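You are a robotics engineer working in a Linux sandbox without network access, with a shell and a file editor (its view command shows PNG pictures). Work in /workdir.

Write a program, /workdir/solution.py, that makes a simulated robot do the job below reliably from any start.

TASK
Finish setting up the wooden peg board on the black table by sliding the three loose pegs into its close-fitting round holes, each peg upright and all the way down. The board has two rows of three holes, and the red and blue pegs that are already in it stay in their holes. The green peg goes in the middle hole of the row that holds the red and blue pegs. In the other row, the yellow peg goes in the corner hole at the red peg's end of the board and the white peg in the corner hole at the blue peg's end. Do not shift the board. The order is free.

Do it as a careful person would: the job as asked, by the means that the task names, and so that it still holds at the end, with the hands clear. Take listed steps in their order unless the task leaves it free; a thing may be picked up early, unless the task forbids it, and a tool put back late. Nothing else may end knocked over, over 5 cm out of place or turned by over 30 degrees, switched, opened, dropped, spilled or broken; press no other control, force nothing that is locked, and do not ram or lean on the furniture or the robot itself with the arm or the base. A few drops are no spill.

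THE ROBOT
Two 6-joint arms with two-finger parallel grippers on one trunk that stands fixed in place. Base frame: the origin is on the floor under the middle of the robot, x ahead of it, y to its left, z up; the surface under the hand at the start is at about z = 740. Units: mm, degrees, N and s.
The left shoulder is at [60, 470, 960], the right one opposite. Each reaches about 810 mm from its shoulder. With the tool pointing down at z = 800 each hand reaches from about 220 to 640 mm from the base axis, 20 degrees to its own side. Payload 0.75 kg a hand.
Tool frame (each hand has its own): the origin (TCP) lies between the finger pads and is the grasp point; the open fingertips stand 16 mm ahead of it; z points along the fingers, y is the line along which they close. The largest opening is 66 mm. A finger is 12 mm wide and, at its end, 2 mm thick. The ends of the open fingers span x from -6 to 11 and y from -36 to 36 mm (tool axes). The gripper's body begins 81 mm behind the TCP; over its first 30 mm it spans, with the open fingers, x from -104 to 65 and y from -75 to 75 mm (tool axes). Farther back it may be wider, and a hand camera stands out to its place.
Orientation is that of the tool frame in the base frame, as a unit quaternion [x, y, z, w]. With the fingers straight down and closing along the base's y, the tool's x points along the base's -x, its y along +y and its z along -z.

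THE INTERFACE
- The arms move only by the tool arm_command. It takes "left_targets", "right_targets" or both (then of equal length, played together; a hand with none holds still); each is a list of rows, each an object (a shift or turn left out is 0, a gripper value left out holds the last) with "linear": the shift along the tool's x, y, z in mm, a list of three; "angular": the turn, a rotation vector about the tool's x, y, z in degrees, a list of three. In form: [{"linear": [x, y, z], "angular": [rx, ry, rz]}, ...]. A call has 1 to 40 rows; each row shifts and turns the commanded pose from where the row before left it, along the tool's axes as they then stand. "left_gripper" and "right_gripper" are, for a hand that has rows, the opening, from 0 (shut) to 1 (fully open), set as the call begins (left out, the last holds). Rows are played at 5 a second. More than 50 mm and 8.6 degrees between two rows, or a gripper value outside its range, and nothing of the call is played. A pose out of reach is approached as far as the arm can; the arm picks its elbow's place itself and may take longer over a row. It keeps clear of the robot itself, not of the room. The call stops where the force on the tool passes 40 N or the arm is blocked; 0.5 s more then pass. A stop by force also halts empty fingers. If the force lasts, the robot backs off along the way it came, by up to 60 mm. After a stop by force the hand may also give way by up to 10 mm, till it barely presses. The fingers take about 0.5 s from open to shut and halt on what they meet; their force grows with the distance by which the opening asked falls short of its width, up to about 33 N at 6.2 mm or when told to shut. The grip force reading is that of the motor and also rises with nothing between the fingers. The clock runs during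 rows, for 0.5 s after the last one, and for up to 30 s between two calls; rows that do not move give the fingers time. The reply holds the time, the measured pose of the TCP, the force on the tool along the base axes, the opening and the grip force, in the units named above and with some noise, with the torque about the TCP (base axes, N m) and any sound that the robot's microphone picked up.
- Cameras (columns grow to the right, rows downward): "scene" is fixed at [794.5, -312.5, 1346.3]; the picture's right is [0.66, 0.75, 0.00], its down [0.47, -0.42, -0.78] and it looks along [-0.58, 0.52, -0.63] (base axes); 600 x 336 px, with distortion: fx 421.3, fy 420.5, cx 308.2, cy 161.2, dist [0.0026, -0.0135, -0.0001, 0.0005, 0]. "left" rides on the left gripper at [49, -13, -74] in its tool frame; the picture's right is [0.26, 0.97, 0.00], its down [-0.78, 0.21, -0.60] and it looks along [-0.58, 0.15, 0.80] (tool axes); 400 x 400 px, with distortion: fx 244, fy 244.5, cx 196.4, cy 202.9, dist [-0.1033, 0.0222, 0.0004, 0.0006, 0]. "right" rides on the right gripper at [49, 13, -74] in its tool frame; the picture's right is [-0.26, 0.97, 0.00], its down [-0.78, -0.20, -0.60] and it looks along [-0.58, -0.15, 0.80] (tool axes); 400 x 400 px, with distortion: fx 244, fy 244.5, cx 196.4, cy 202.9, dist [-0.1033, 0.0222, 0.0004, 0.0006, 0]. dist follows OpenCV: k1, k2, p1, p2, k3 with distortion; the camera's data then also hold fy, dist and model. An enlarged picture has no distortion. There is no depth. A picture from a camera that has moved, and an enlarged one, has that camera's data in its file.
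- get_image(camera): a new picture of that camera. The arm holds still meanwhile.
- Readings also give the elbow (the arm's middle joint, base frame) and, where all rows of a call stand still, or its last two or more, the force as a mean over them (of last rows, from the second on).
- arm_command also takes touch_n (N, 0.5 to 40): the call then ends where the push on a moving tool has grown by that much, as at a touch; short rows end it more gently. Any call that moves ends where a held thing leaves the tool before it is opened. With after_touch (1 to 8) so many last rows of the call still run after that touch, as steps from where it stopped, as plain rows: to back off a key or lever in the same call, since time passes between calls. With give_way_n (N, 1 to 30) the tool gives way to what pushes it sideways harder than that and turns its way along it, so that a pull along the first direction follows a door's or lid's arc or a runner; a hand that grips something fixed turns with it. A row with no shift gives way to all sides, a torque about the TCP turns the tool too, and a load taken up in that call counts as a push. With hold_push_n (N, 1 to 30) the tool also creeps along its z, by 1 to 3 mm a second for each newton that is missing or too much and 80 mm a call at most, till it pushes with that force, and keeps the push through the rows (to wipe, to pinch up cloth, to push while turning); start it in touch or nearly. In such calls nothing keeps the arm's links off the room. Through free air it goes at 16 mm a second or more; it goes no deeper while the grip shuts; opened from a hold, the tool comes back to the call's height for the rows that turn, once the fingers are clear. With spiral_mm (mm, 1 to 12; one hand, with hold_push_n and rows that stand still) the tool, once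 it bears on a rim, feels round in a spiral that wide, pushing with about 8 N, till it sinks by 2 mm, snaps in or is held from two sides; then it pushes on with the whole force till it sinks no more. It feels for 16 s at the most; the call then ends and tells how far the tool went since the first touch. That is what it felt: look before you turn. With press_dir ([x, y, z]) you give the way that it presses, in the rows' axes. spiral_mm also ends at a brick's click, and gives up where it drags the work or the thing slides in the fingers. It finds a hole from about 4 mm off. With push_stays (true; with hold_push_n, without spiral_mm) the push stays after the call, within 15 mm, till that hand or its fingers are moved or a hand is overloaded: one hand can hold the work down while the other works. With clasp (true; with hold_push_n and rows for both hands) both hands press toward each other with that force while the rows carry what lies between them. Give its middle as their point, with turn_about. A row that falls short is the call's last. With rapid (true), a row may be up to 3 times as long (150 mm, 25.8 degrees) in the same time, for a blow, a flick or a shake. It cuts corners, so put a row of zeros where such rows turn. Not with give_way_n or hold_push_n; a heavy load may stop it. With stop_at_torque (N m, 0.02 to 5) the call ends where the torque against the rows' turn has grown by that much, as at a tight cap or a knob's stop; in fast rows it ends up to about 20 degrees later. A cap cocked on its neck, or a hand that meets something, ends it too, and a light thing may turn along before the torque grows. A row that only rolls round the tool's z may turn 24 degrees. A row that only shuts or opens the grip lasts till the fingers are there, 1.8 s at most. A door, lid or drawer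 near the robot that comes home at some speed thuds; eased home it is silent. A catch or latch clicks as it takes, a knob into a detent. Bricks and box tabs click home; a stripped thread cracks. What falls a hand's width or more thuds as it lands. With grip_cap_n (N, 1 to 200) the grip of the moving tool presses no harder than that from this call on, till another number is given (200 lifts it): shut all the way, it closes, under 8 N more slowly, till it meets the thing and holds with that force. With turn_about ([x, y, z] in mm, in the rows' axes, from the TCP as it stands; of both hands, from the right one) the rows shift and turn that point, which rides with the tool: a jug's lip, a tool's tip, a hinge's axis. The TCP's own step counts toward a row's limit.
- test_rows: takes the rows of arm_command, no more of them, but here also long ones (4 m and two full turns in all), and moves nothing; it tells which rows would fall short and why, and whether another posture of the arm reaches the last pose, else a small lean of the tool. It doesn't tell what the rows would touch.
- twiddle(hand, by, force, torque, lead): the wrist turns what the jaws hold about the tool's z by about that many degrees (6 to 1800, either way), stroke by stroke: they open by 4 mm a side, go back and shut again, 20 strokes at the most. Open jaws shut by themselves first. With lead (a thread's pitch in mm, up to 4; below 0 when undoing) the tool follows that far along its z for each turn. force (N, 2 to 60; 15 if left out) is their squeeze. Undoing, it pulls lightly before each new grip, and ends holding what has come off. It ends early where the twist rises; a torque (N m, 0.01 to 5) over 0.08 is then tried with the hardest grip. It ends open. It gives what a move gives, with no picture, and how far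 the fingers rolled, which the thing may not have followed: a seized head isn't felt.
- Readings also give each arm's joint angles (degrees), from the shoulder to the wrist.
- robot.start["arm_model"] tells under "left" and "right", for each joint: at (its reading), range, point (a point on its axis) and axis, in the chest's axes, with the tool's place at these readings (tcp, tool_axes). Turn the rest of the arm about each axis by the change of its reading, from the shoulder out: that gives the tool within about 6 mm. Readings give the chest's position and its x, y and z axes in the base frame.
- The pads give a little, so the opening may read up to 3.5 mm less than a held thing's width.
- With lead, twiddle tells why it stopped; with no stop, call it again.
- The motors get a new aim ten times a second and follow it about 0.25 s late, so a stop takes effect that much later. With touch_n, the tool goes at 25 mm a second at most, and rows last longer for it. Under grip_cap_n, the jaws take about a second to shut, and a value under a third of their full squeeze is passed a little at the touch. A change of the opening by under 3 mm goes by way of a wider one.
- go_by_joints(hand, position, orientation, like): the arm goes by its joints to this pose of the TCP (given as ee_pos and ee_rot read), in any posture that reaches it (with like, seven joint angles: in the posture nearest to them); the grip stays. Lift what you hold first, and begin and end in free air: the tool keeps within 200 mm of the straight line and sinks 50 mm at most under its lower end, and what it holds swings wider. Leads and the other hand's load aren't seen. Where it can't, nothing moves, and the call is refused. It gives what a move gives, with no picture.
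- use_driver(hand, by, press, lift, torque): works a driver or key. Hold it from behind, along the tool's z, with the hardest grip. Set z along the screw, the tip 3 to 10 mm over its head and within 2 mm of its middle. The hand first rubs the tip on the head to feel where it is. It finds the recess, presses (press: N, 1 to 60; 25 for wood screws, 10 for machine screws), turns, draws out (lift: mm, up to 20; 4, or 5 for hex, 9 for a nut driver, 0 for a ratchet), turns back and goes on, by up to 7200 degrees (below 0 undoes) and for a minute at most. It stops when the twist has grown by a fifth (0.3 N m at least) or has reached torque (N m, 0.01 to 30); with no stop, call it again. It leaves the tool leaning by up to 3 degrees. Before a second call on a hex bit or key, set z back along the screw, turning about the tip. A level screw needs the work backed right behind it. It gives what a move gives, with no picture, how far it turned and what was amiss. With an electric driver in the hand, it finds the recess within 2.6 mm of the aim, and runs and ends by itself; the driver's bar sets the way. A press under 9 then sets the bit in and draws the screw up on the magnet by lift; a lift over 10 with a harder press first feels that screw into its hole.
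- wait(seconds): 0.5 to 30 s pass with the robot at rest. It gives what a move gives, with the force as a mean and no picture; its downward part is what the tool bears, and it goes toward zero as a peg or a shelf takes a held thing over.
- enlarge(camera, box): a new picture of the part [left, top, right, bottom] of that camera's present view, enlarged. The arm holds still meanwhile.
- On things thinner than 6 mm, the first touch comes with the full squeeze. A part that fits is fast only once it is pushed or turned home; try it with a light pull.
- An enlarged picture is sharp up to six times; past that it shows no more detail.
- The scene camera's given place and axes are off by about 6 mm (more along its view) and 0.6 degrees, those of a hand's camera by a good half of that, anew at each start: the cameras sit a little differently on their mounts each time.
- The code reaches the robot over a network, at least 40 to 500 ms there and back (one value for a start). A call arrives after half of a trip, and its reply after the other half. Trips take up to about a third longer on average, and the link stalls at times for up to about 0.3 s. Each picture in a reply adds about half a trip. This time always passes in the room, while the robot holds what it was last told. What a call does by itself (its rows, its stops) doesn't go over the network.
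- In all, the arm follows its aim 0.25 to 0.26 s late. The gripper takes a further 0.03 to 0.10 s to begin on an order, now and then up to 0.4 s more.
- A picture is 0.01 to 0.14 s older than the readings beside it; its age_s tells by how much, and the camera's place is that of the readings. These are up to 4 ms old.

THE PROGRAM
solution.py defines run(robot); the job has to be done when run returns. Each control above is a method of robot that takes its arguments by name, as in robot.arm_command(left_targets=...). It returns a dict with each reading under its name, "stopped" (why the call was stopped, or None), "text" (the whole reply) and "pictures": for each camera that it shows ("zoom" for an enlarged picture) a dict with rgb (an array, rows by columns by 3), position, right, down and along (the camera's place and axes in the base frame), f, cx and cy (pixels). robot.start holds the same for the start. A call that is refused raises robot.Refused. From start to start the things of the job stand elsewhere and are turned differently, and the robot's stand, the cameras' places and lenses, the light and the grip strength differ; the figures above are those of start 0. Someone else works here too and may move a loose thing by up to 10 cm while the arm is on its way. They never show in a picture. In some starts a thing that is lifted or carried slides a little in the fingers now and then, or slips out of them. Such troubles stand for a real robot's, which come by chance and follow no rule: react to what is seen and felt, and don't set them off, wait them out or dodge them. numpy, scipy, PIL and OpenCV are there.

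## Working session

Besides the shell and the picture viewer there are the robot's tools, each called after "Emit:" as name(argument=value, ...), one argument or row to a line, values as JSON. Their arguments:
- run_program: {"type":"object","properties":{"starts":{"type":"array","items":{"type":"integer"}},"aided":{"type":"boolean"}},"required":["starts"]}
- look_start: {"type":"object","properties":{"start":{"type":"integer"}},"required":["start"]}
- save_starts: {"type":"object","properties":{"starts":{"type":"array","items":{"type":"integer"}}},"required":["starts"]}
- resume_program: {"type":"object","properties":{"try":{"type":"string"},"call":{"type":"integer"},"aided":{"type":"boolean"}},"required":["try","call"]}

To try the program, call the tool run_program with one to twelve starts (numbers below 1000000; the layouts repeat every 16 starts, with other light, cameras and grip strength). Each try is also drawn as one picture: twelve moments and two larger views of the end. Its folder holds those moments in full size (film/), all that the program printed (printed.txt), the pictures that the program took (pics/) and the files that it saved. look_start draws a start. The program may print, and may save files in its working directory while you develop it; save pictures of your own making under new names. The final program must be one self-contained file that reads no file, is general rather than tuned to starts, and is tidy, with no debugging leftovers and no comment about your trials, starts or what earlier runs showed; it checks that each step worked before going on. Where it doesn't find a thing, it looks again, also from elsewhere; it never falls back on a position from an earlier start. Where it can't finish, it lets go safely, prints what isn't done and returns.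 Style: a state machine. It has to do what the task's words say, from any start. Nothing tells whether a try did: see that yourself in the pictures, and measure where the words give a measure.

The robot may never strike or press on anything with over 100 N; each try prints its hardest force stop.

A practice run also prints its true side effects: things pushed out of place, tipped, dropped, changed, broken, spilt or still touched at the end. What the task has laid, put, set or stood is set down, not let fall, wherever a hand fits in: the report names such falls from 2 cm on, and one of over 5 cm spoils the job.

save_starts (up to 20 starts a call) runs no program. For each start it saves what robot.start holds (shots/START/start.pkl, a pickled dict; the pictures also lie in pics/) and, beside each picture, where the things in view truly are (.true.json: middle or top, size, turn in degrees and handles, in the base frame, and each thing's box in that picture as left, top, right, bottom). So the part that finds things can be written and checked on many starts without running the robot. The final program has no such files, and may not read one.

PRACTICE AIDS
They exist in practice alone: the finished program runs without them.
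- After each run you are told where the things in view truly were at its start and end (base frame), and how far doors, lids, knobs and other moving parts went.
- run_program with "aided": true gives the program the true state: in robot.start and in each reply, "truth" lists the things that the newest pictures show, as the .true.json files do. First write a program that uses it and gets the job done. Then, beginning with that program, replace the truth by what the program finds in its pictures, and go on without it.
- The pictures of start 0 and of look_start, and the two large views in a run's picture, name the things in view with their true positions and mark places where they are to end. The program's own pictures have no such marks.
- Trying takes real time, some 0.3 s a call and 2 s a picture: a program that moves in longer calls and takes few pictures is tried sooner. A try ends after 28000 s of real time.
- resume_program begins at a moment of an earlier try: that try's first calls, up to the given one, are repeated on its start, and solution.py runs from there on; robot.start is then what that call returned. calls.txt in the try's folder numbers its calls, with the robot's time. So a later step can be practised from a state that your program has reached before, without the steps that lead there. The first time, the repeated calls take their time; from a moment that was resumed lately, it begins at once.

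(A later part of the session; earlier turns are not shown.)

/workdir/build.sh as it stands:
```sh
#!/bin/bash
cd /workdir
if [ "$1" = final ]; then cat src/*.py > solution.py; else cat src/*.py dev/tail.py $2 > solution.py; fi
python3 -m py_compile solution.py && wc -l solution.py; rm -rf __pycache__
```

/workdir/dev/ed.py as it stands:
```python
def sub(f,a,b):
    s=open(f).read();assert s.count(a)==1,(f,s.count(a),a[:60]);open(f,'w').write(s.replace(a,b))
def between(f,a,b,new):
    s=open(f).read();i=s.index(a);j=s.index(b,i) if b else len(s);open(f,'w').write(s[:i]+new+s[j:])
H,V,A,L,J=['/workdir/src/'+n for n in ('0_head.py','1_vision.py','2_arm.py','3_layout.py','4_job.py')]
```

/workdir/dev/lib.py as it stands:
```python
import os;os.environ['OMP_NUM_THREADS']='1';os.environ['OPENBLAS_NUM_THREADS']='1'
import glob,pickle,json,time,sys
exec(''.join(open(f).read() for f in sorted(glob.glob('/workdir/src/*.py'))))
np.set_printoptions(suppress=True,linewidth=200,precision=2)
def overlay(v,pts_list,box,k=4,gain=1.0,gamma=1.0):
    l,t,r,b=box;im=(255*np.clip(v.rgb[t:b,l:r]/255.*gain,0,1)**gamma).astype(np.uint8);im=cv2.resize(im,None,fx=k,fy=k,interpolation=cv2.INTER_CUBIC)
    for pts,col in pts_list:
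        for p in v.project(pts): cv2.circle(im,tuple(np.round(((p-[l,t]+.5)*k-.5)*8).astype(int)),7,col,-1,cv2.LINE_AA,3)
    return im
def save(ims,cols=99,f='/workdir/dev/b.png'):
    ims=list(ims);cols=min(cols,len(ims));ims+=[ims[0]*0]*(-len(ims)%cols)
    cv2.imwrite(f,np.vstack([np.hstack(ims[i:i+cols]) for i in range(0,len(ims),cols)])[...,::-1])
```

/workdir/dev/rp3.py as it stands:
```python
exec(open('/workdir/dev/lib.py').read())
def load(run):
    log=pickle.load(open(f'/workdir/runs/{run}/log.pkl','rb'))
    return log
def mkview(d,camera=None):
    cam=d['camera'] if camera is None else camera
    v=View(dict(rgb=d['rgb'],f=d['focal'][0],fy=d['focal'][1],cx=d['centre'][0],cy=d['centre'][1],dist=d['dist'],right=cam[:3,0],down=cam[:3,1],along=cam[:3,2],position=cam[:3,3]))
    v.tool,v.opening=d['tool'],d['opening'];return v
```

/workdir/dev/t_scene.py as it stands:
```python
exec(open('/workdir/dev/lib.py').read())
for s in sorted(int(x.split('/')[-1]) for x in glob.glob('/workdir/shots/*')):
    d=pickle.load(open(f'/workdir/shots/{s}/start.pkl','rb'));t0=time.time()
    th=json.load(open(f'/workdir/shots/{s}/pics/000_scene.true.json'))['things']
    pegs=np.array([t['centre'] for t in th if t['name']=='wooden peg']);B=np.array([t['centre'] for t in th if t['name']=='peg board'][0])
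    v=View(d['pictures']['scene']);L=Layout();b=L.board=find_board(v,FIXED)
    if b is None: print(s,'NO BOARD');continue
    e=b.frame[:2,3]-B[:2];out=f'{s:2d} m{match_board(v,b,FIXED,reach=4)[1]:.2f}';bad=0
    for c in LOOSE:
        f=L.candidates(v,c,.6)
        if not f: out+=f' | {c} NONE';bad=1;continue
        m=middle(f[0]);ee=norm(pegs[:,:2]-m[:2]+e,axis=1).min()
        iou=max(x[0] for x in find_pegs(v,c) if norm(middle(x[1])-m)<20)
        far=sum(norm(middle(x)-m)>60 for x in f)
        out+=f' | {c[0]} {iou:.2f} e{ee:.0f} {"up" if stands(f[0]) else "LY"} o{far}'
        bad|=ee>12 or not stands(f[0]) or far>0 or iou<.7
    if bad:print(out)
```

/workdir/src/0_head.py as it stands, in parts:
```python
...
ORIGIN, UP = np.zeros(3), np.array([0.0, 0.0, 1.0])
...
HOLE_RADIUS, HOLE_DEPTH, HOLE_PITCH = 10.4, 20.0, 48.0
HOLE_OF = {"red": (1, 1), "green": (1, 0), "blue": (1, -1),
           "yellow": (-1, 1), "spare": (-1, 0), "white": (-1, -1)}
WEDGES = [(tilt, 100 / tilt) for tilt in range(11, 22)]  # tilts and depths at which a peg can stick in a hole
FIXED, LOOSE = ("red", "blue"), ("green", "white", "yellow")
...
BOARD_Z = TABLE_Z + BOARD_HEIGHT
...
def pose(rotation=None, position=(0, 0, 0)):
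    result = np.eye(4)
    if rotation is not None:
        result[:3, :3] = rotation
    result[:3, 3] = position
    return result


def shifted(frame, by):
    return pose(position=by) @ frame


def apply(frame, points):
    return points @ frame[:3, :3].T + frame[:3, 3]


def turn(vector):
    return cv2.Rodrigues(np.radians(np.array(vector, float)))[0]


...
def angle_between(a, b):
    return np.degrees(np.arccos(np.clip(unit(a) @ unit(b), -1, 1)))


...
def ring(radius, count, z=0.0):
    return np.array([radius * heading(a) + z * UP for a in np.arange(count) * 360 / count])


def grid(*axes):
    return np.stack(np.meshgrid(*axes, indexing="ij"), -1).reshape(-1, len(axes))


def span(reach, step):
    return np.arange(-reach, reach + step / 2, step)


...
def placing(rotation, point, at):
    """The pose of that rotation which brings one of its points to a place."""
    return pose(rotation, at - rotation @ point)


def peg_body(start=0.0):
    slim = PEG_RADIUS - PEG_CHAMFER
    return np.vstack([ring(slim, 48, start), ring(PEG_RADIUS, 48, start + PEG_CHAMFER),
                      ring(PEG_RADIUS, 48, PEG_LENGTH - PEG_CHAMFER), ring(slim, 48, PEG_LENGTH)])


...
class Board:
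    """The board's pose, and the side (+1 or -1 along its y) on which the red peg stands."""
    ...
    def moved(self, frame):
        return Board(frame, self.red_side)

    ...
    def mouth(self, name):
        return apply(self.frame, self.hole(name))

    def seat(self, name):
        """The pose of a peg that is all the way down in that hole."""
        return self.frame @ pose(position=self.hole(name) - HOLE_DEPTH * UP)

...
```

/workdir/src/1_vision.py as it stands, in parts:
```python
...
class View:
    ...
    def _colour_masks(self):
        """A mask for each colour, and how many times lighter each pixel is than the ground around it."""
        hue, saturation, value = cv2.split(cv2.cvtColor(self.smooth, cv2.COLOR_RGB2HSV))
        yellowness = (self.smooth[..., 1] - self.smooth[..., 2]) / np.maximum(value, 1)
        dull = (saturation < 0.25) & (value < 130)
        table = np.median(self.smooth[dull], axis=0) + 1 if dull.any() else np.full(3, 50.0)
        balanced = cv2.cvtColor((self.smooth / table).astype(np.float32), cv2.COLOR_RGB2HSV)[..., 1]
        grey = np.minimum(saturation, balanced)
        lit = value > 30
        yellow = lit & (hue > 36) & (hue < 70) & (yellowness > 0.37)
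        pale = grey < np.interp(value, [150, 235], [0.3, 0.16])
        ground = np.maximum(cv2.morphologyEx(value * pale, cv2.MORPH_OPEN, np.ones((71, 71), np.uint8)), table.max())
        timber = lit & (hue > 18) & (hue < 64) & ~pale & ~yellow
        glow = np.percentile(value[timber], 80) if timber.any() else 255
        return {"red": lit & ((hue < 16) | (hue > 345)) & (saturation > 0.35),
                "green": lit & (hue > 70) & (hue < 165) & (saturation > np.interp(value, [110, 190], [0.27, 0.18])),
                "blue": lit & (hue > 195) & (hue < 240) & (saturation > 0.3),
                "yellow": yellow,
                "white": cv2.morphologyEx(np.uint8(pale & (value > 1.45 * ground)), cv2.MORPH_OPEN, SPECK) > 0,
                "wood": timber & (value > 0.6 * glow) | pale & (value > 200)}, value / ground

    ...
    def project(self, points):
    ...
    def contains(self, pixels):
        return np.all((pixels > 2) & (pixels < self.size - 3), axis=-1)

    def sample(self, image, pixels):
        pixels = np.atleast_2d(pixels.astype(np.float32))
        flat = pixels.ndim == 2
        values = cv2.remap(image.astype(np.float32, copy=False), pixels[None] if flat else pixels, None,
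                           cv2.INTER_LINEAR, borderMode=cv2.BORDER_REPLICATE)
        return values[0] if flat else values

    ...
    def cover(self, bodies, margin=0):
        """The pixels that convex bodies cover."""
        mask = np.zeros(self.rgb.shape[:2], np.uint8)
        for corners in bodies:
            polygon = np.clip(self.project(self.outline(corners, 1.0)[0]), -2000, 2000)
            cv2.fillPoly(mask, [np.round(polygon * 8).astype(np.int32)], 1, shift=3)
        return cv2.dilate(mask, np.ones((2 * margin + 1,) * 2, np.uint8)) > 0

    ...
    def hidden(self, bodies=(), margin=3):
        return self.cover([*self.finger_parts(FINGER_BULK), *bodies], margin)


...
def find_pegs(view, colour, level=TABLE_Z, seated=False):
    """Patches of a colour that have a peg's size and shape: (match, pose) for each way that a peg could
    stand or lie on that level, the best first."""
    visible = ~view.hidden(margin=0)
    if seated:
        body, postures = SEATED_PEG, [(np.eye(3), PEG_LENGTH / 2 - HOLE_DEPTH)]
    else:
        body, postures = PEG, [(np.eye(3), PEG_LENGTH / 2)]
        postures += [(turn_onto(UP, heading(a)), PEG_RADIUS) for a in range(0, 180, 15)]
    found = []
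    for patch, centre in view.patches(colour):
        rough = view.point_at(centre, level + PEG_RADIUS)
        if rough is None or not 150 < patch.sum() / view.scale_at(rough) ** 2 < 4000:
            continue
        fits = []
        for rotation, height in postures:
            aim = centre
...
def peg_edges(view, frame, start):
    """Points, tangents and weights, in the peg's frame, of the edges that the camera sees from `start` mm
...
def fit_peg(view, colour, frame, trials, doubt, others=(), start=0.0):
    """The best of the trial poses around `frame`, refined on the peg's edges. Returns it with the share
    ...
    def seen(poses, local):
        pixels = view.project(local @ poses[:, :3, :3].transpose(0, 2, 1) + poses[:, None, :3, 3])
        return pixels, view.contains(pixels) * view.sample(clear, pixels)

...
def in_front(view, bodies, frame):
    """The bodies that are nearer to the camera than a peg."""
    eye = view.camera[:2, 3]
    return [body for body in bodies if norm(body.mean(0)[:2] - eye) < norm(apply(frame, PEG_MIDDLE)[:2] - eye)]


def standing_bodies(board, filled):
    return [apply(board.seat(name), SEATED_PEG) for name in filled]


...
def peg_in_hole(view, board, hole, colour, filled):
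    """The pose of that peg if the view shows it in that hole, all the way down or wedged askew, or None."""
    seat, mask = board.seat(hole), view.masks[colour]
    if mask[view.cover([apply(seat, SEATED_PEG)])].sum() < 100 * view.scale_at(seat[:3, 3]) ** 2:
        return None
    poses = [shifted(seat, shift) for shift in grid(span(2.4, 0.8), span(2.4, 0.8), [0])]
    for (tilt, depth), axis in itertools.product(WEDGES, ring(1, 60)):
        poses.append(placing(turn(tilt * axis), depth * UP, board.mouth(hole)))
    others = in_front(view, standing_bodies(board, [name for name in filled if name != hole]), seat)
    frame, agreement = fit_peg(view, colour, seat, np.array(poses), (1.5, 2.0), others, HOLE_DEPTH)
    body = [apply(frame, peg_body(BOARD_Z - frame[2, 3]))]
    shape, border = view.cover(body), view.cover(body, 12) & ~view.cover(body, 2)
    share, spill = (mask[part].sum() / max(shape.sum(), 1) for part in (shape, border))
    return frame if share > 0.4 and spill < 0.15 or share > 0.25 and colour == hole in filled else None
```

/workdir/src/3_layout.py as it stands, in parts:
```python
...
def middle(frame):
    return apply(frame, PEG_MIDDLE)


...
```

```bash
cd /workdir && for s in 2 4 7 12; do echo == $s; grep -A1 "choose" runs/018_start$s/trace.txt | grep loose | tail -14 | cut -c1-200 | awk 'NR%2==1'; done
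```

```text
== 2
[305]     loose {'green': ([456.0, -25.0, 750.0], 'LYING')} ['white', 'yellow']
[323]     loose {'green': ([458.0, -25.0, 750.0], 'LYING')} ['white', 'yellow']
[343]     loose {'green': ([458.0, -25.0, 750.0], 'LYING')} ['white', 'yellow']
[366]     loose {'green': ([458.0, -24.0, 750.0], 'LYING')} ['white', 'yellow']
[387]     loose {'green': ([458.0, -25.0, 750.0], 'LYING')} ['white', 'yellow']
[410]     loose {'green': ([458.0, -24.0, 750.0], 'LYING')} ['white', 'yellow']
[432]     loose {'green': ([458.0, -25.0, 750.0], 'LYING')} ['white', 'yellow']
== 4
[292]     loose {'white': ([356.0, -318.0, 750.0], 'LYING'), 'yellow': ([364.0, -37.0, 796.0], 'up')} ['green']
[319]     loose {'white': ([356.0, -319.0, 750.0], 'LYING'), 'yellow': ([332.0, -58.0, 750.0], 'LYING')} ['green']
[348]     loose {'white': ([356.0, -319.0, 750.0], 'LYING'), 'yellow': ([332.0, -58.0, 750.0], 'LYING')} ['green']
[378]     loose {'white': ([356.0, -319.0, 750.0], 'LYING'), 'yellow': ([332.0, -58.0, 750.0], 'LYING')} ['green']
[410]     loose {'white': ([357.0, -317.0, 750.0], 'LYING'), 'yellow': ([333.0, -56.0, 750.0], 'LYING')} ['green']
[435]     loose {'white': ([356.0, -318.0, 750.0], 'LYING'), 'yellow': ([333.0, -57.0, 750.0], 'LYING')} ['green']
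[466]     loose {'white': ([357.0, -317.0, 750.0], 'LYING'), 'yellow': ([333.0, -57.0, 750.0], 'LYING')} ['green']
== 7
[274]     loose {'white': ([328.0, -80.0, 750.0], 'LYING')} ['green', 'yellow']
[295]     loose {'white': ([330.0, -80.0, 750.0], 'LYING')} ['green', 'yellow']
[315]     loose {'white': ([330.0, -79.0, 750.0], 'LYING')} ['green', 'yellow']
[340]     loose {'white': ([328.0, -80.0, 750.0], 'LYING')} ['green', 'yellow']
[363]     loose {'white': ([330.0, -79.0, 750.0], 'LYING')} ['green', 'yellow']
[388]     loose {'white': ([328.0, -80.0, 750.0], 'LYING')} ['green', 'yellow']
[413]     loose {'white': ([330.0, -78.0, 750.0], 'LYING')} ['green', 'yellow']
== 12
[254]     loose {'green': ([482.0, -27.0, 750.0], 'LYING')} ['white', 'yellow']
[272]     loose {'green': ([482.0, -28.0, 750.0], 'LYING')} ['white', 'yellow']
[290]     loose {'green': ([482.0, -27.0, 750.0], 'LYING')} ['white', 'yellow']
[307]     loose {'green': ([482.0, -27.0, 750.0], 'LYING')} ['white', 'yellow']
[325]     loose {'green': ([482.0, -27.0, 750.0], 'LYING')} ['white', 'yellow']
[345]     loose {'green': ([482.0, -28.0, 750.0], 'LYING')} ['white', 'yellow']
[366]     loose {'green': ([483.0, -27.0, 750.0], 'LYING')} ['white', 'yellow']
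```

```bash
cd /workdir && sed -i 's/postures += \[(turn_onto(UP, heading(a)), PEG_RADIUS)/postures += [(tool_rotation(a, 90), PEG_RADIUS)/' src/1_vision.py && grep -v "~" runs/018_start4/trace.txt | awk -F'[][]' '$2>=225 && $2<=322' | cut -c1-150 | tail -52
```

```text
[241]     fit_board v313 [381.  -89.4 765.9] n[-0.1  0.1] yaw -2.3 ag 0.88
[241] release yellow right tcp [355.6 -43.9 786.7] w 18.6 grip [ 5.2 -1.1 39.5] 14.7
[241]     foot-mouth [  1.    1.3 -18.6] tilt [-1.6 -1.3]
[247] inspect yellow right tcp [356.3 -43.9 878.1] w 31.5 grip [ 5.2 -1.1 39.5] 14.7
[251]     fit_board v324 [383.1 -90.6 767. ] n[-0.3 -0.1] yaw -2.0 ag 0.99
[251]     fit_peg v324 green [406.7 -91.3 745.4] d[ 0.5  0.5 -0.6] ax[-0.1 -0.2] ag 0.67
[251]     fit_peg v324 yellow [407.2 -91.2 761. ] d[ 0.9  0.6 15. ] ax[-17.2  -9.8] ag 0.24
[251]     fit_peg v324 yellow [359.7 -42.4 746.3] d[-0.3 -0.2  0.3] ax[0.3 0.8] ag 0.70
[251]     find_board v330 [381.8 -90.  766. ]
[251] choose yellow right tcp [ 357.3 -110.1  948.7] w 65.8 grip [ 5.2 -1.1 39.5] 14.7
[251]     loose {'white': ([357.0, -319.0, 750.0], 'LYING')} ['green', 'yellow']
[251] survey yellow right tcp [ 357.3 -110.1  948.7] w 65.8 grip [ 5.2 -1.1 39.5] 14.7
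[261]     find_board v335 [384.8 -90.8 766. ]
[261] choose yellow right tcp [ 328.9 -449.7 1003.6] w 65.8 grip [ 5.2 -1.1 39.5] 14.7
[261]     loose {'white': ([357.0, -319.0, 750.0], 'LYING')} ['green', 'yellow']
[261] inspect yellow right tcp [ 328.9 -449.7 1003.6] w 65.8 grip [ 5.2 -1.1 39.5] 14.7
[271]     fit_board v341 [382.3 -90.7 765.9] n[-0.3  0. ] yaw -2.0 ag 1.00
[271]     fit_peg v341 green [406.1 -91.3 745.4] d[ 0.9  0.2 -0.6] ax[-0.2  0. ] ag 0.67
[271]     fit_peg v341 yellow [406.2 -91.7 760.5] d[ 1.  -0.2 14.5] ax[-15.9  -8.8] ag 0.55
[271]     fit_peg v341 yellow [359.9 -41.2 761.2] d[ 1.   0.7 15.2] ax[ -8.9 -18.8] ag 0.64
[271]     find_board v347 [382.5 -91.  766. ]
[271] choose yellow right tcp [ 363.8 -114.   948.5] w 65.8 grip [ 5.2 -1.1 39.5] 14.7
[271]     loose {'white': ([355.0, -318.0, 750.0], 'LYING'), 'yellow': ([355.0, -51.0, 789.0], 'up')} ['green']
[271] approach yellow right tcp [ 363.8 -114.   948.5] w 65.8 grip [ 9.1 -0.  48.4] 10.0
[284]     fit_peg v353 yellow [354.4 -36.9 753.4] d[-5.6  4.3 -7.8] ax[ -5.6 -19.7] ag 0.40
[284]     fit_peg v353 yellow [350.2 -47.9 756.6] d[-1.8  2.2 -9.4] ax[2.3 1.3] ag 0.38
[284]     fit_peg v353 yellow [354.8 -25.6 752. ] d[1.6 1.  2.5] ax[11.6 56.1] ag 0.16
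[284]     fit_peg v353 yellow [355.  -29.3 756.4] d[-4.9 -2.1  6.9] ax[ 9.2 56.5] ag 0.26
[284]     fit_peg v353 yellow [350.1 -49.  769.2] d[ 0.9  2.4 -6.3] ax[13.  55.8] ag 0.35
[284] survey yellow right tcp [ 339.7 -111.2  905.2] w 41.9 grip [ 9.1 -0.  48.4] 10.0
[292]     find_board v362 [381.6 -90.9 766. ]
[292] choose yellow right tcp [ 328.1 -447.4 1000.6] w 41.9 grip [ 9.1 -0.  48.4] 10.0
[292]     loose {'white': ([356.0, -318.0, 750.0], 'LYING'), 'yellow': ([364.0, -37.0, 796.0], 'up')} ['green']
[292] inspect yellow right tcp [ 328.1 -447.4 1000.6] w 41.9 grip [ 9.1 -0.  48.4] 10.0
[303]     fit_board v368 [381.2 -90.9 766. ] n[ 0.1 -0. ] yaw -1.9 ag 0.89
[303]     fit_peg v368 green [406.3 -91.5 745.5] d[ 0.7  0.3 -0.5] ax[-0.2 -0.1] ag 0.64
[303]     fit_peg v368 yellow [406.7 -91.7 760.9] d[ 1.1  0.1 14.9] ax[-16.8  -9.5] ag 0.60
[303]     fit_peg v368 yellow [359.5 -41.3 761.1] d[ 0.3  0.9 15.1] ax[ -8.2 -19.3] ag 0.69
[303]     find_board v374 [381.6 -90.7 766. ]
[303] choose yellow right tcp [ 361.5 -114.   947.5] w 66.0 grip [ 9.1 -0.  48.4] 10.0
[303]     loose {'white': ([355.0, -319.0, 750.0], 'LYING'), 'yellow': ([364.0, -37.0, 796.0], 'up')} ['green']
[303] approach yellow right tcp [ 361.5 -114.   947.5] w 66.0 grip [ 9.1 -0.  48.4] 10.0
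[313]     fit_peg v380 yellow [358.5 -42.  756.7] d[-5.8 -4.8 -9.3] ax[1.  0.4] ag 0.43
[313]     fit_peg v380 yellow [357.2 -43.1 762.6] d[ 3.   3.6 -3.4] ax[-0.4 -0.2] ag 0.39
[313]     fit_peg v380 yellow [333.6 -60.  771.8] d[-9.  -0.7 -3.7] ax[46.5 33.5] ag 0.12
[313]     fit_peg v380 yellow [333.  -56.8 773. ] d[-5.4 -3.1 -2.5] ax[49.2 29.4] ag 0.13
[313]     fit_peg v380 yellow [351.6 -54.7 770.5] d[ 3.3  9.1 -5. ] ax[35.6 44.9] ag 0.11
[313] survey yellow right tcp [352.2 -51.8 926.7] w 42.0 grip [ 9.1 -0.  48.4] 10.0
[319]     find_board v389 [381.3 -91.2 766. ]
[319] choose yellow right tcp [ 327.8 -450.1 1002.7] w 42.0 grip [ 9.1 -0.  48.4] 10.0
[319]     loose {'white': ([356.0, -319.0, 750.0], 'LYING'), 'yellow': ([332.0, -58.0, 750.0], 'LYING')} ['green']
[319] inspect yellow right tcp [ 327.8 -450.1 1002.7] w 42.0 grip [ 9.1 -0.  48.4] 10.0
```

```bash
cd /workdir && cat > dev/q14.py <<'E'
exec(open('/workdir/dev/rp3.py').read())
ims=[];ms=[]
for a in sys.argv[1:]:
  run_,ids=a.split(':');log=load(run_)
  for i in map(int,ids.split(',')):
    es=[e for k,e in log if k=='fit_peg' and e['view']==i]
    v=mkview(log[i][1],es[0]['camera']);ov=[]
    c=np.clip(np.mean([v.project(middle(e['res'][0])) for e in es],0).astype(int),80,320);box=(c[0]-80,c[1]-80,c[0]+80,c[1]+80)
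    for e in es[:3]:
        f=e['res'][0];ov.append((apply(f,peg_edges(v,f,e['args'][5])[0]),(255,0,255)))
    ims.append(overlay(v,[],box,3));rgb=v.rgb
    v.rgb=np.where(v.masks[es[-1]['args'][0]][...,None],[0,255,255],rgb).astype(np.uint8);ms.append(overlay(v,ov,box,3))
save(ims+ms,len(ims))
E
python3 dev/q14.py 018_start4:324,341,353
```

```text
(no output)
```

View /workdir/dev/b.png

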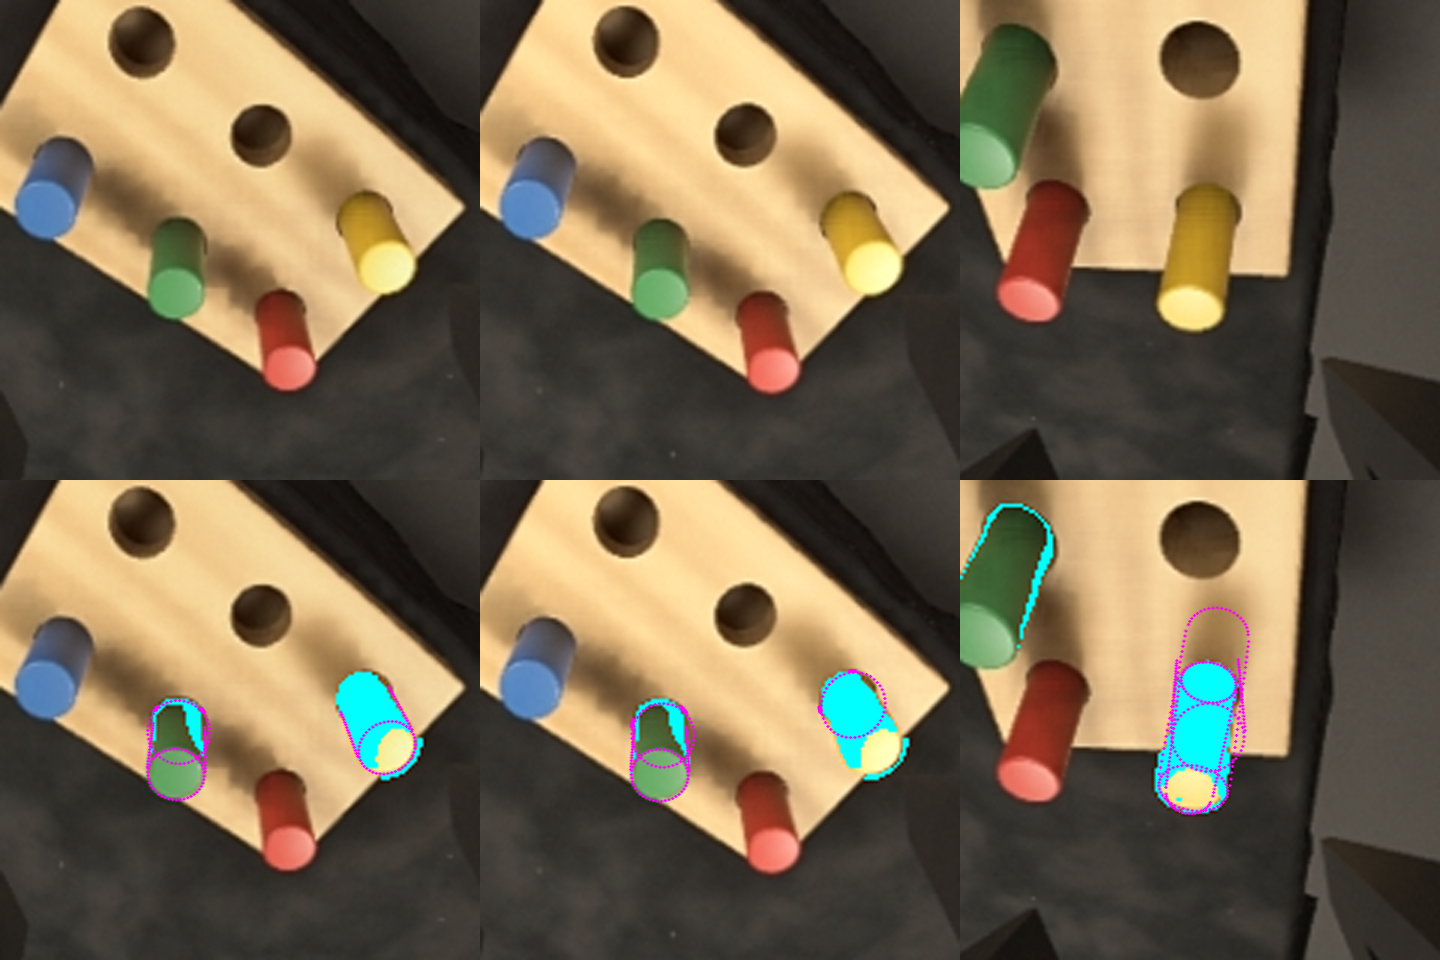

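```bash
cd /workdir && cat > dev/q15.py <<'E'
exec(open('/workdir/dev/rp3.py').read())
for d in sorted(glob.glob('/workdir/runs/01[3-8]_*')):
  run_=d.split('/')[-1];log=load(run_)
  es=[e for k,e in log if k=='fit_board' and e['state']=='inspect' and e['res'][1]>.8 and 'yellow' in e['args'][1]]
  if not es: continue
  e=es[0];v=mkview(log[e['view']][1],e['camera']);b=Board(*e['res'][0][1:])
  hsv=cv2.cvtColor(v.smooth,cv2.COLOR_RGB2HSV);y=(v.smooth[...,1]-v.smooth[...,2])/np.maximum(hsv[...,2],1)
  top=v.project(apply(b.seat('yellow'),ring(4,12,60)));P=apply(b.frame,grid(span(44,4),span(68,4),[0.]))
  P=P[norm(P[:,None]-np.array([b.mouth(n) for n in HOLE_OF]),axis=2).min(1)>14];px=v.project(P);px=px[(v.sample(v.hidden(standing_bodies(b,FIXED+LOOSE),4),px)<.1)&v.contains(px)]
  print(run_[2:],'top',np.median(v.sample(v.smooth,top),0).round(),'h%.0f y%.2f'%(np.median(v.sample(hsv[...,0],top)),np.median(v.sample(y,top))),'wood',np.median(v.sample(v.smooth,px),0).round(),'h',np.percentile(v.sample(hsv[...,0],px),[50,98]).round(),'y',np.percentile(v.sample(y,px),[50,98]))
E
python3 dev/q15.py
```

```text
3_start6 top [232. 219. 112.] h53 y0.46 wood [225. 186. 133.] h [35. 40.] y [0.23 0.27]
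3_start7 top [234. 231. 124.] h58 y0.46 wood [229. 199. 147.] h [38. 45.] y [0.22 0.26]
3_start8 top [255. 240. 115.] h54 y0.49 wood [249. 200. 147.] h [31. 39.] y [0.21 0.24]
3_start9 top [255. 240. 103.] h54 y0.54 wood [245. 203. 143.] h [35. 42.] y [0.24 0.28]
4_start10 top [255. 231.  98.] h51 y0.52 wood [251. 193. 128.] h [32. 38.] y [0.26 0.28]
4_start11 top [255. 255. 144.] h60 y0.43 wood [255. 236. 177.] h [46. 60.] y [0.23 0.24]
4_start12 top [224. 205.  94.] h51 y0.49 wood [204. 174. 135.] h [34. 39.] y [0.19 0.23]
4_start8 top [255. 255. 127.] h60 y0.50 wood [255. 220. 163.] h [37. 53.] y [0.22 0.24]
5_start12 top [223. 204.  94.] h51 y0.49 wood [196. 166. 128.] h [34. 37.] y [0.19 0.23]
5_start13 top [237. 226. 119.] h54 y0.45 wood [231. 193. 140.] h [34. 42.] y [0.23 0.26]
5_start14 top [255. 244. 105.] h56 y0.55 wood [249. 203. 148.] h [33. 43.] y [0.22 0.25]
5_start15 top [254. 244. 124.] h56 y0.48 wood [238. 208. 161.] h [37. 43.] y [0.2  0.23]
6_start16 top [255. 255. 136.] h60 y0.47 wood [255. 237. 172.] h [47. 60.] y [0.25 0.27]
6_start17 top [244. 213.  94.] h47 y0.49 wood [223. 175. 119.] h [33. 36.] y [0.25 0.28]
6_start18 top [255. 251. 124.] h58 y0.50 wood [255. 215. 148.] h [38. 46.] y [0.26 0.29]
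6_start19 top [236. 221. 108.] h53 y0.48 wood [225. 191. 141.] h [35. 40.] y [0.22 0.25]
6_start20 top [255. 246. 156.] h54 y0.35 wood [241. 195. 139.] h [33. 37.] y [0.23 0.27]
6_start21 top [255. 246. 122.] h56 y0.49 wood [254. 206. 147.] h [33. 45.] y [0.24 0.26]
6_start22 top [235. 229. 114.] h57 y0.49 wood [221. 198. 156.] h [39. 45.] y [0.19 0.23]
6_start23 top [255. 245. 124.] h55 y0.48 wood [254. 205. 144.] h [33. 43.] y [0.24 0.26]
6_start26 top [242. 220. 102.] h50 y0.49 wood [225. 184. 130.] h [34. 38.] y [0.24 0.27]
6_start31 top [235. 217. 100.] h52 y0.49 wood [216. 182. 133.] h [35. 39.] y [0.22 0.26]
7_start0 top [254. 234. 101.] h52 y0.52 wood [248. 195. 135.] h [32. 39.] y [0.24 0.27]
7_start2 top [255. 251. 114.] h58 y0.54 wood [255. 215. 152.] h [37. 48.] y [0.25 0.26]
7_start4 top [255. 253. 164.] h59 y0.35 wood [247. 204. 142.] h [35. 41.] y [0.25 0.29]
7_start6 top [246. 231. 118.] h53 y0.46 wood [239. 197. 141.] h [35. 40.] y [0.23 0.27]
8_start12 top [219. 200.  92.] h51 y0.49 wood [198. 167. 129.] h [34. 37.] y [0.19 0.22]
8_start2 top [247. 220. 100.] h49 y0.49 wood [233. 189. 133.] h [34. 37.] y [0.24 0.26]
8_start4 top [247. 237. 151.] h53 y0.35 wood [236. 198. 139.] h [36. 40.] y [0.25 0.29]
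8_start7 top [217. 213. 114.] h58 y0.46 wood [214. 189. 142.] h [40. 47.] y [0.22 0.27]
```

```bash
cd /workdir && python3 - <<'E'
exec(open('dev/ed.py').read())
sub(V,"(yellowness > 0.37)","(yellowness > np.interp(hue, [42, 50], [0.37, 0.31]))")
E
cat > dev/q16.py <<'E'
exec(open('/workdir/dev/rp3.py').read())
for d in sorted(glob.glob('/workdir/runs/01[3-8]_*')):
  run_=d.split('/')[-1];log=load(run_);seen=set();o=run_[2:]
  for e in [e for k,e in log if k=='fit_board' and e['state']=='inspect' and e['res'][1]>.8][:7]:
    if e['view'] in seen: continue
    seen.add(e['view'])
    view=v=mkview(log[e['view']][1],e['camera']);b=Board(*e['res'][0][1:]);filled=e['args'][1]
    T=pose(position=UP*766)@inv(b.frame);v.camera=T@v.camera;v.tool=T@v.tool;board=b=b.moved(T@b.frame)
    if len(sys.argv)>1: v.masks['yellow']&=(v.smooth[...,1]-v.smooth[...,2])/v.smooth.max(2)>.37
    for colour in filled[2:]:
        hole=colour;seat,mask=board.seat(hole),view.masks[colour]
        P1=[shifted(seat, shift) for shift in grid(span(2.4, 0.8), span(2.4, 0.8), [0])]
        P2=[placing(turn(tilt * axis), depth * UP, board.mouth(hole)) for (tilt, depth), axis in itertools.product(WEDGES, ring(1, 60))]
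        others = in_front(view, standing_bodies(board, [name for name in filled if name != hole]), seat);r=[]
        for P in (P1,P2):
            frame, ag = fit_peg(view, colour, seat, np.array(P), (1.5, 2.0), others, HOLE_DEPTH)
            body = [apply(frame, peg_body(BOARD_Z - frame[2, 3]))]
            shape, border = view.cover(body), view.cover(body, 12) & ~view.cover(body, 1)
            share, spill = (mask[part].sum() / max(shape.sum(), 1) for part in (shape, border))
            r.append([766-frame[2,3],ag,share,spill])
        r=np.array(r);sc=r[:,1]+r[:,2]-2*r[:,3]
        if sc[0]-sc[1]<.25 or r[0,0]<17 or r[0,2]<.5: print(run_[2:],e['view'],colour[0],r[0],r[1],'%.2f'%(sc[0]-sc[1]))
E
python3 dev/q16.py old
```

```text
3_start6 147 g [20.31  0.57  0.74  0.  ] [8.51 0.37 0.74 0.  ] 0.19
3_start6 227 g [20.35  0.61  0.74  0.  ] [8.3  0.44 0.75 0.  ] 0.16
3_start6 238 g [20.68  0.68  0.75  0.  ] [8.07 0.51 0.72 0.01] 0.23
3_start6 314 g [20.32  0.65  0.73  0.  ] [8.12 0.55 0.73 0.  ] 0.10
3_start7 206 g [20.57  0.7   0.75  0.  ] [7.9  0.48 0.75 0.  ] 0.20
3_start7 334 g [19.89  0.78  0.81  0.  ] [8.01 0.77 0.8  0.  ] 0.02
3_start8 111 g [20.33  0.23  0.6   0.  ] [6.9  0.64 0.65 0.  ] -0.46
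3_start8 204 g [20.62  0.25  0.6   0.  ] [7.93 0.67 0.63 0.  ] -0.44
3_start8 204 w [20.15  0.83  0.87  0.  ] [8.18 0.67 0.87 0.  ] 0.15
3_start8 326 g [20.5   0.23  0.51  0.04] [7.14 0.6  0.61 0.  ] -0.56
3_start8 326 w [20.11  0.8   0.88  0.  ] [8.37 0.6  0.88 0.  ] 0.19
3_start9 235 g [20.19  0.69  0.83  0.  ] [8.03 0.52 0.81 0.  ] 0.18
3_start9 246 g [20.49  0.68  0.77  0.  ] [8.   0.6  0.78 0.  ] 0.08
3_start9 246 w [20.04  0.74  0.91  0.  ] [7.96 0.58 0.9  0.01] 0.19
3_start9 321 g [20.37  0.65  0.77  0.  ] [8.08 0.5  0.78 0.  ] 0.15
4_start10 331 g [20.55  0.73  0.68  0.  ] [8.08 0.56 0.68 0.01] 0.18
4_start10 413 g [20.12  0.67  0.67  0.  ] [8.24 0.56 0.68 0.  ] 0.09
4_start10 413 w [19.92  0.7   0.9   0.  ] [8.24 0.5  0.89 0.  ] 0.22
4_start11 120 g [20.36  0.68  0.87  0.  ] [8.46 0.56 0.85 0.  ] 0.14
4_start11 198 g [20.33  0.65  0.86  0.  ] [8.61 0.58 0.84 0.  ] 0.09
4_start11 213 g [20.1  0.7  0.8  0. ] [8.4  0.58 0.79 0.  ] 0.13
4_start11 296 g [19.83  0.73  0.81  0.  ] [8.07 0.62 0.8  0.  ] 0.13
4_start11 296 w [20.69  0.51  0.9   0.  ] [8.24 0.62 0.86 0.  ] -0.08
4_start12 97 g [20.12  0.67  0.89  0.  ] [8.54 0.57 0.87 0.  ] 0.12
4_start12 110 g [20.42  0.7   0.82  0.  ] [8.16 0.62 0.83 0.  ] 0.06
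4_start12 203 g [20.47  0.75  0.81  0.  ] [8.25 0.58 0.81 0.  ] 0.18
4_start12 222 g [20.59  0.62  0.83  0.  ] [8.26 0.64 0.82 0.  ] -0.01
4_start12 249 g [20.62  0.65  0.82  0.  ] [8.13 0.56 0.81 0.  ] 0.10
4_start12 278 g [20.4   0.7   0.81  0.  ] [8.26 0.55 0.82 0.  ] 0.15
4_start8 101 g [20.27  0.67  0.72  0.  ] [8.26 0.55 0.72 0.  ] 0.11
4_start8 204 g [20.3   0.72  0.73  0.  ] [8.25 0.7  0.73 0.  ] 0.01
4_start8 204 w [19.8   0.84  0.87  0.  ] [8.21 0.68 0.87 0.  ] 0.15
4_start8 293 g [20.38  0.74  0.71  0.  ] [8.42 0.59 0.71 0.  ] 0.16
4_start8 293 w [19.72  0.77  0.85  0.  ] [8.26 0.68 0.86 0.  ] 0.08
5_start12 93 g [20.51  0.67  0.9   0.  ] [8.41 0.55 0.85 0.  ] 0.17
5_start12 174 g [20.73  0.66  0.89  0.  ] [8.45 0.55 0.87 0.  ] 0.14
5_start12 189 g [20.23  0.72  0.81  0.  ] [8.14 0.74 0.82 0.  ] -0.03
5_start12 266 g [20.67  0.72  0.83  0.  ] [8.1  0.58 0.83 0.  ] 0.15
5_start13 186 g [20.51  0.68  0.71  0.  ] [7.9  0.59 0.71 0.  ] 0.09
5_start13 202 g [20.24  0.76  0.8   0.  ] [8.92 0.66 0.77 0.  ] 0.13
5_start13 202 w [19.98  0.73  0.94  0.  ] [9.18 0.67 0.91 0.  ] 0.09
5_start13 285 g [20.26  0.75  0.8   0.  ] [8.88 0.62 0.76 0.  ] 0.17
5_start14 136 g [20.76  0.68  0.8   0.  ] [8.35 0.55 0.78 0.  ] 0.16
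5_start14 229 g [20.44  0.51  0.81  0.  ] [8.54 0.58 0.79 0.  ] -0.04
5_start14 242 g [20.46  0.7   0.78  0.  ] [8.2  0.6  0.77 0.  ] 0.12
5_start14 242 w [20.2   0.82  0.9   0.  ] [8.53 0.59 0.89 0.  ] 0.24
5_start14 328 g [20.44  0.67  0.79  0.  ] [7.98 0.51 0.78 0.  ] 0.17
5_start15 412 g [20.57  0.71  0.69  0.  ] [7.96 0.55 0.69 0.  ] 0.17
5_start15 509 g [20.14  0.82  0.83  0.  ] [8.   0.7  0.84 0.  ] 0.10
5_start15 609 g [19.87  0.61  0.84  0.  ] [8.12 0.53 0.83 0.01] 0.13
6_start16 100 g [20.3   0.72  0.83  0.  ] [8.52 0.6  0.82 0.  ] 0.14
6_start16 179 g [20.66  0.74  0.82  0.  ] [8.78 0.57 0.79 0.  ] 0.20
6_start16 194 g [20.14  0.77  0.81  0.  ] [8.42 0.76 0.81 0.  ] 0.02
6_start16 264 g [20.37  0.74  0.81  0.  ] [8.3  0.64 0.8  0.  ] 0.10
6_start16 264 w [19.61  0.67  0.87  0.  ] [8.14 0.65 0.88 0.  ] 0.01
6_start17 102 g [20.64  0.6   0.65  0.  ] [8.08 0.58 0.65 0.  ] 0.02
6_start17 315 g [20.5   0.68  0.67  0.  ] [8.07 0.58 0.66 0.  ] 0.11
6_start17 315 w [19.98  0.83  0.9   0.  ] [8.34 0.63 0.9  0.01] 0.22
6_start18 173 g [20.48  0.71  0.7   0.  ] [8.22 0.65 0.71 0.01] 0.07
6_start18 250 g [20.55  0.68  0.7   0.  ] [8.22 0.58 0.71 0.  ] 0.10
6_start18 250 w [19.9   0.8   0.88  0.  ] [7.97 0.62 0.88 0.  ] 0.18
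6_start19 104 g [20.49  0.76  0.74  0.  ] [8.08 0.54 0.78 0.  ] 0.18
6_start19 199 g [19.86  0.72  0.77  0.  ] [8.18 0.69 0.79 0.  ] 0.01
6_start19 282 g [19.96  0.74  0.78  0.  ] [8.32 0.54 0.8  0.  ] 0.17
6_start19 282 w [19.67  0.76  0.92  0.  ] [8.45 0.56 0.92 0.  ] 0.20
6_start20 93 g [20.81  0.68  0.74  0.  ] [8.07 0.52 0.74 0.  ] 0.17
6_start20 244 g [20.75  0.7   0.75  0.  ] [7.99 0.55 0.75 0.  ] 0.16
6_start20 320 g [20.53  0.76  0.75  0.  ] [8.02 0.56 0.75 0.  ] 0.19
6_start21 198 g [20.39  0.68  0.71  0.  ] [8.01 0.73 0.7  0.  ] -0.04
6_start21 198 w [19.6   0.82  0.83  0.  ] [8.21 0.64 0.85 0.  ] 0.17
6_start21 284 g [20.77  0.7   0.71  0.  ] [8.07 0.63 0.7  0.  ] 0.08
6_start21 284 w [19.93  0.76  0.87  0.  ] [8.3  0.58 0.87 0.  ] 0.18
6_start22 210 g [19.96  0.83  0.87  0.  ] [8.24 0.73 0.87 0.  ] 0.10
6_start22 210 w [19.59  0.78  0.98  0.03] [8.46 0.56 0.99 0.03] 0.22
6_start22 286 g [19.84  0.81  0.88  0.  ] [7.87 0.73 0.87 0.01] 0.12
6_start23 251 g [20.59  0.72  0.68  0.  ] [8.28 0.62 0.67 0.  ] 0.11
6_start23 251 w [19.89  0.86  0.87  0.  ] [8.43 0.62 0.87 0.  ] 0.24
6_start23 333 g [20.37  0.77  0.66  0.  ] [8.17 0.68 0.66 0.  ] 0.09
6_start23 333 w [19.88  0.81  0.88  0.  ] [8.37 0.64 0.88 0.  ] 0.17
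6_start26 177 g [20.57  0.65  0.77  0.  ] [8.08 0.48 0.76 0.01] 0.22
6_start26 191 g [20.56  0.71  0.76  0.  ] [8.14 0.58 0.76 0.  ] 0.13
6_start26 298 g [20.38  0.79  0.77  0.  ] [7.88 0.58 0.77 0.  ] 0.21
6_start31 177 g [20.32  0.64  0.78  0.  ] [8.11 0.49 0.79 0.  ] 0.14
6_start31 245 g [20.44  0.64  0.79  0.  ] [8.16 0.5  0.78 0.  ] 0.14
6_start31 245 w [19.99  0.74  0.91  0.  ] [8.03 0.56 0.9  0.  ] 0.20
7_start0 262 g [20.5   0.75  0.83  0.  ] [8.74 0.59 0.8  0.  ] 0.19
7_start0 339 g [20.5   0.72  0.83  0.  ] [7.85 0.61 0.79 0.  ] 0.15
7_start0 352 g [20.36  0.68  0.74  0.  ] [8.22 0.61 0.75 0.  ] 0.07
7_start0 352 w [19.64  0.83  0.89  0.  ] [8.16 0.62 0.88 0.  ] 0.21
7_start0 396 g [20.06  0.77  0.72  0.  ] [8.2  0.69 0.74 0.  ] 0.06
7_start2 160 w [20.22  0.82  0.9   0.  ] [8.16 0.59 0.89 0.  ] 0.24
7_start2 206 w [20.01  0.77  0.88  0.  ] [8.13 0.64 0.87 0.  ] 0.14
7_start2 277 w [19.83  0.75  0.87  0.  ] [8.23 0.65 0.87 0.  ] 0.12
7_start2 293 w [19.86  0.74  0.89  0.  ] [8.13 0.62 0.89 0.  ] 0.13
7_start2 309 w [19.94  0.79  0.87  0.  ] [8.17 0.59 0.87 0.  ] 0.21
7_start4 133 g [20.59  0.69  0.75  0.  ] [7.91 0.58 0.75 0.  ] 0.12
7_start4 225 g [20.33  0.64  0.76  0.  ] [7.94 0.59 0.76 0.  ] 0.05
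7_start4 271 g [20.66  0.68  0.77  0.  ] [7.88 0.58 0.76 0.  ] 0.12
7_start4 342 g [20.59  0.69  0.76  0.  ] [7.81 0.58 0.76 0.  ] 0.11
7_start6 261 g [20.49  0.66  0.75  0.  ] [8.05 0.45 0.74 0.01] 0.23
7_start6 308 g [20.3   0.75  0.75  0.  ] [7.9  0.7  0.75 0.  ] 0.05
7_start6 383 g [20.49  0.65  0.73  0.  ] [8.06 0.54 0.73 0.  ] 0.11
8_start2 239 w [19.88  0.76  0.88  0.  ] [8.12 0.56 0.88 0.  ] 0.20
8_start2 312 w [19.98  0.77  0.9   0.  ] [8.17 0.54 0.89 0.  ] 0.24
8_start2 328 w [19.97  0.77  0.9   0.  ] [8.16 0.6  0.89 0.  ] 0.18
8_start2 344 w [19.73  0.75  0.87  0.  ] [8.09 0.63 0.88 0.  ] 0.12
8_start4 157 g [20.2   0.62  0.76  0.  ] [8.   0.53 0.76 0.  ] 0.09
8_start4 324 g [20.58  0.66  0.76  0.  ] [8.08 0.56 0.75 0.  ] 0.11
8_start4 341 g [20.62  0.67  0.76  0.  ] [7.95 0.55 0.76 0.  ] 0.13
8_start7 150 g [20.72  0.71  0.77  0.  ] [8.   0.47 0.76 0.  ] 0.25
8_start7 195 g [20.56  0.62  0.74  0.  ] [8.22 0.44 0.75 0.  ] 0.17
8_start7 208 g [20.33  0.72  0.79  0.  ] [8.02 0.7  0.78 0.  ] 0.03
8_start7 324 g [20.38  0.72  0.79  0.  ] [8.03 0.74 0.78 0.  ] -0.01
8_start7 340 g [20.24  0.72  0.79  0.  ] [8.   0.74 0.78 0.  ] -0.02
```

```bash
cd /workdir && python3 - <<'E'
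exec(open('dev/ed.py').read())
between(V,"    poses = [shifted(seat, shift) for shift in grid(span(2.4",None,'''    home = [shifted(seat, shift) for shift in grid(span(2.4, 0.8), span(2.4, 0.8), [0])]
    wedged = [placing(turn(tilt * axis), depth * UP, board.mouth(hole))
              for (tilt, depth), axis in itertools.product(WEDGES, ring(1, 60))]
    others = in_front(view, standing_bodies(board, [name for name in filled if name != hole]), seat)
    expected, fits = colour == hole and hole in filled, []
    for trials, bonus in ((home, 0.2 if expected else 0.05), (wedged, 0.0)):
        frame, agreement = fit_peg(view, colour, seat, np.array(trials), (1.5, 2.0), others, HOLE_DEPTH)
        body = [apply(frame, peg_body(BOARD_Z - frame[2, 3]))]
        shape, border = view.cover(body), view.cover(body, 12) & ~view.cover(body, 2)
        share, spill = (mask[part].sum() / max(shape.sum(), 1) for part in (shape, border))
        if share > 0.4 and spill < 0.15 or expected and share > 0.25:
            fits.append((bonus + agreement + share - 2 * spill, frame))
    return max(fits, key=lambda fit: fit[0])[1] if fits else None
''')
E
cat > dev/q5.py <<'E'
exec(open('/workdir/dev/rp3.py').read())
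n=0
for d in sorted(sum([glob.glob('/workdir/runs/'+a) for a in sys.argv[1:]],[])):
  run_=d.split('/')[-1];log=load(run_);seen=set()
  for e in [e for k,e in log if k=='fit_board' and e['state']=='inspect' and e['res'][1]>.8][:6]:
    if e['view'] in seen: continue
    seen.add(e['view'])
    v=mkview(log[e['view']][1],e['camera']);b=Board(*e['res'][0][1:]);filled=e['args'][1];o=''
    T=pose(position=UP*766)@inv(b.frame);v.camera=T@v.camera;v.tool=T@v.tool;b=b.moved(T@b.frame);n+=1
    for colour in LOOSE:
      for hole in HOLE_OF:
        if hole in FIXED: continue
        f=peg_in_hole(v,b,hole,colour,filled);want=colour==hole and hole in filled
        if (f is not None)!=want or want and 766-f[2,3]<17: o+=f' | {colour}@{hole} '+('NO' if f is None else f'd{766-f[2,3]:.0f} t{angle_between(f[:3,2],UP):.0f}')
    if o: print(run_[1:],e['view'],''.join(c[0] for c in filled[2:]),o)
print(n)
E
python3 dev/q5.py '01[3-8]_*'; python3 dev/t_scene.py; ./build.sh dev dev/x_drop.py
```

```text
13_start8 111 g  | green@green d7 t15
13_start8 204 gw  | green@green d8 t14
13_start8 326 gwy  | green@green d7 t14
155
 1 m0.88 | g 0.90 e3 up o0 | w 0.66 e6 up o0 | y 0.94 e1 up o0
19 m0.86 | g 0.69 e10 up o0 | w 0.81 e9 up o2 | y 0.93 e1 up o0
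32 m0.89 | g 0.87 e1 up o0 | w 0.90 e1 up o1 | y 0.81 e3 up o0
1506 solution.py
```

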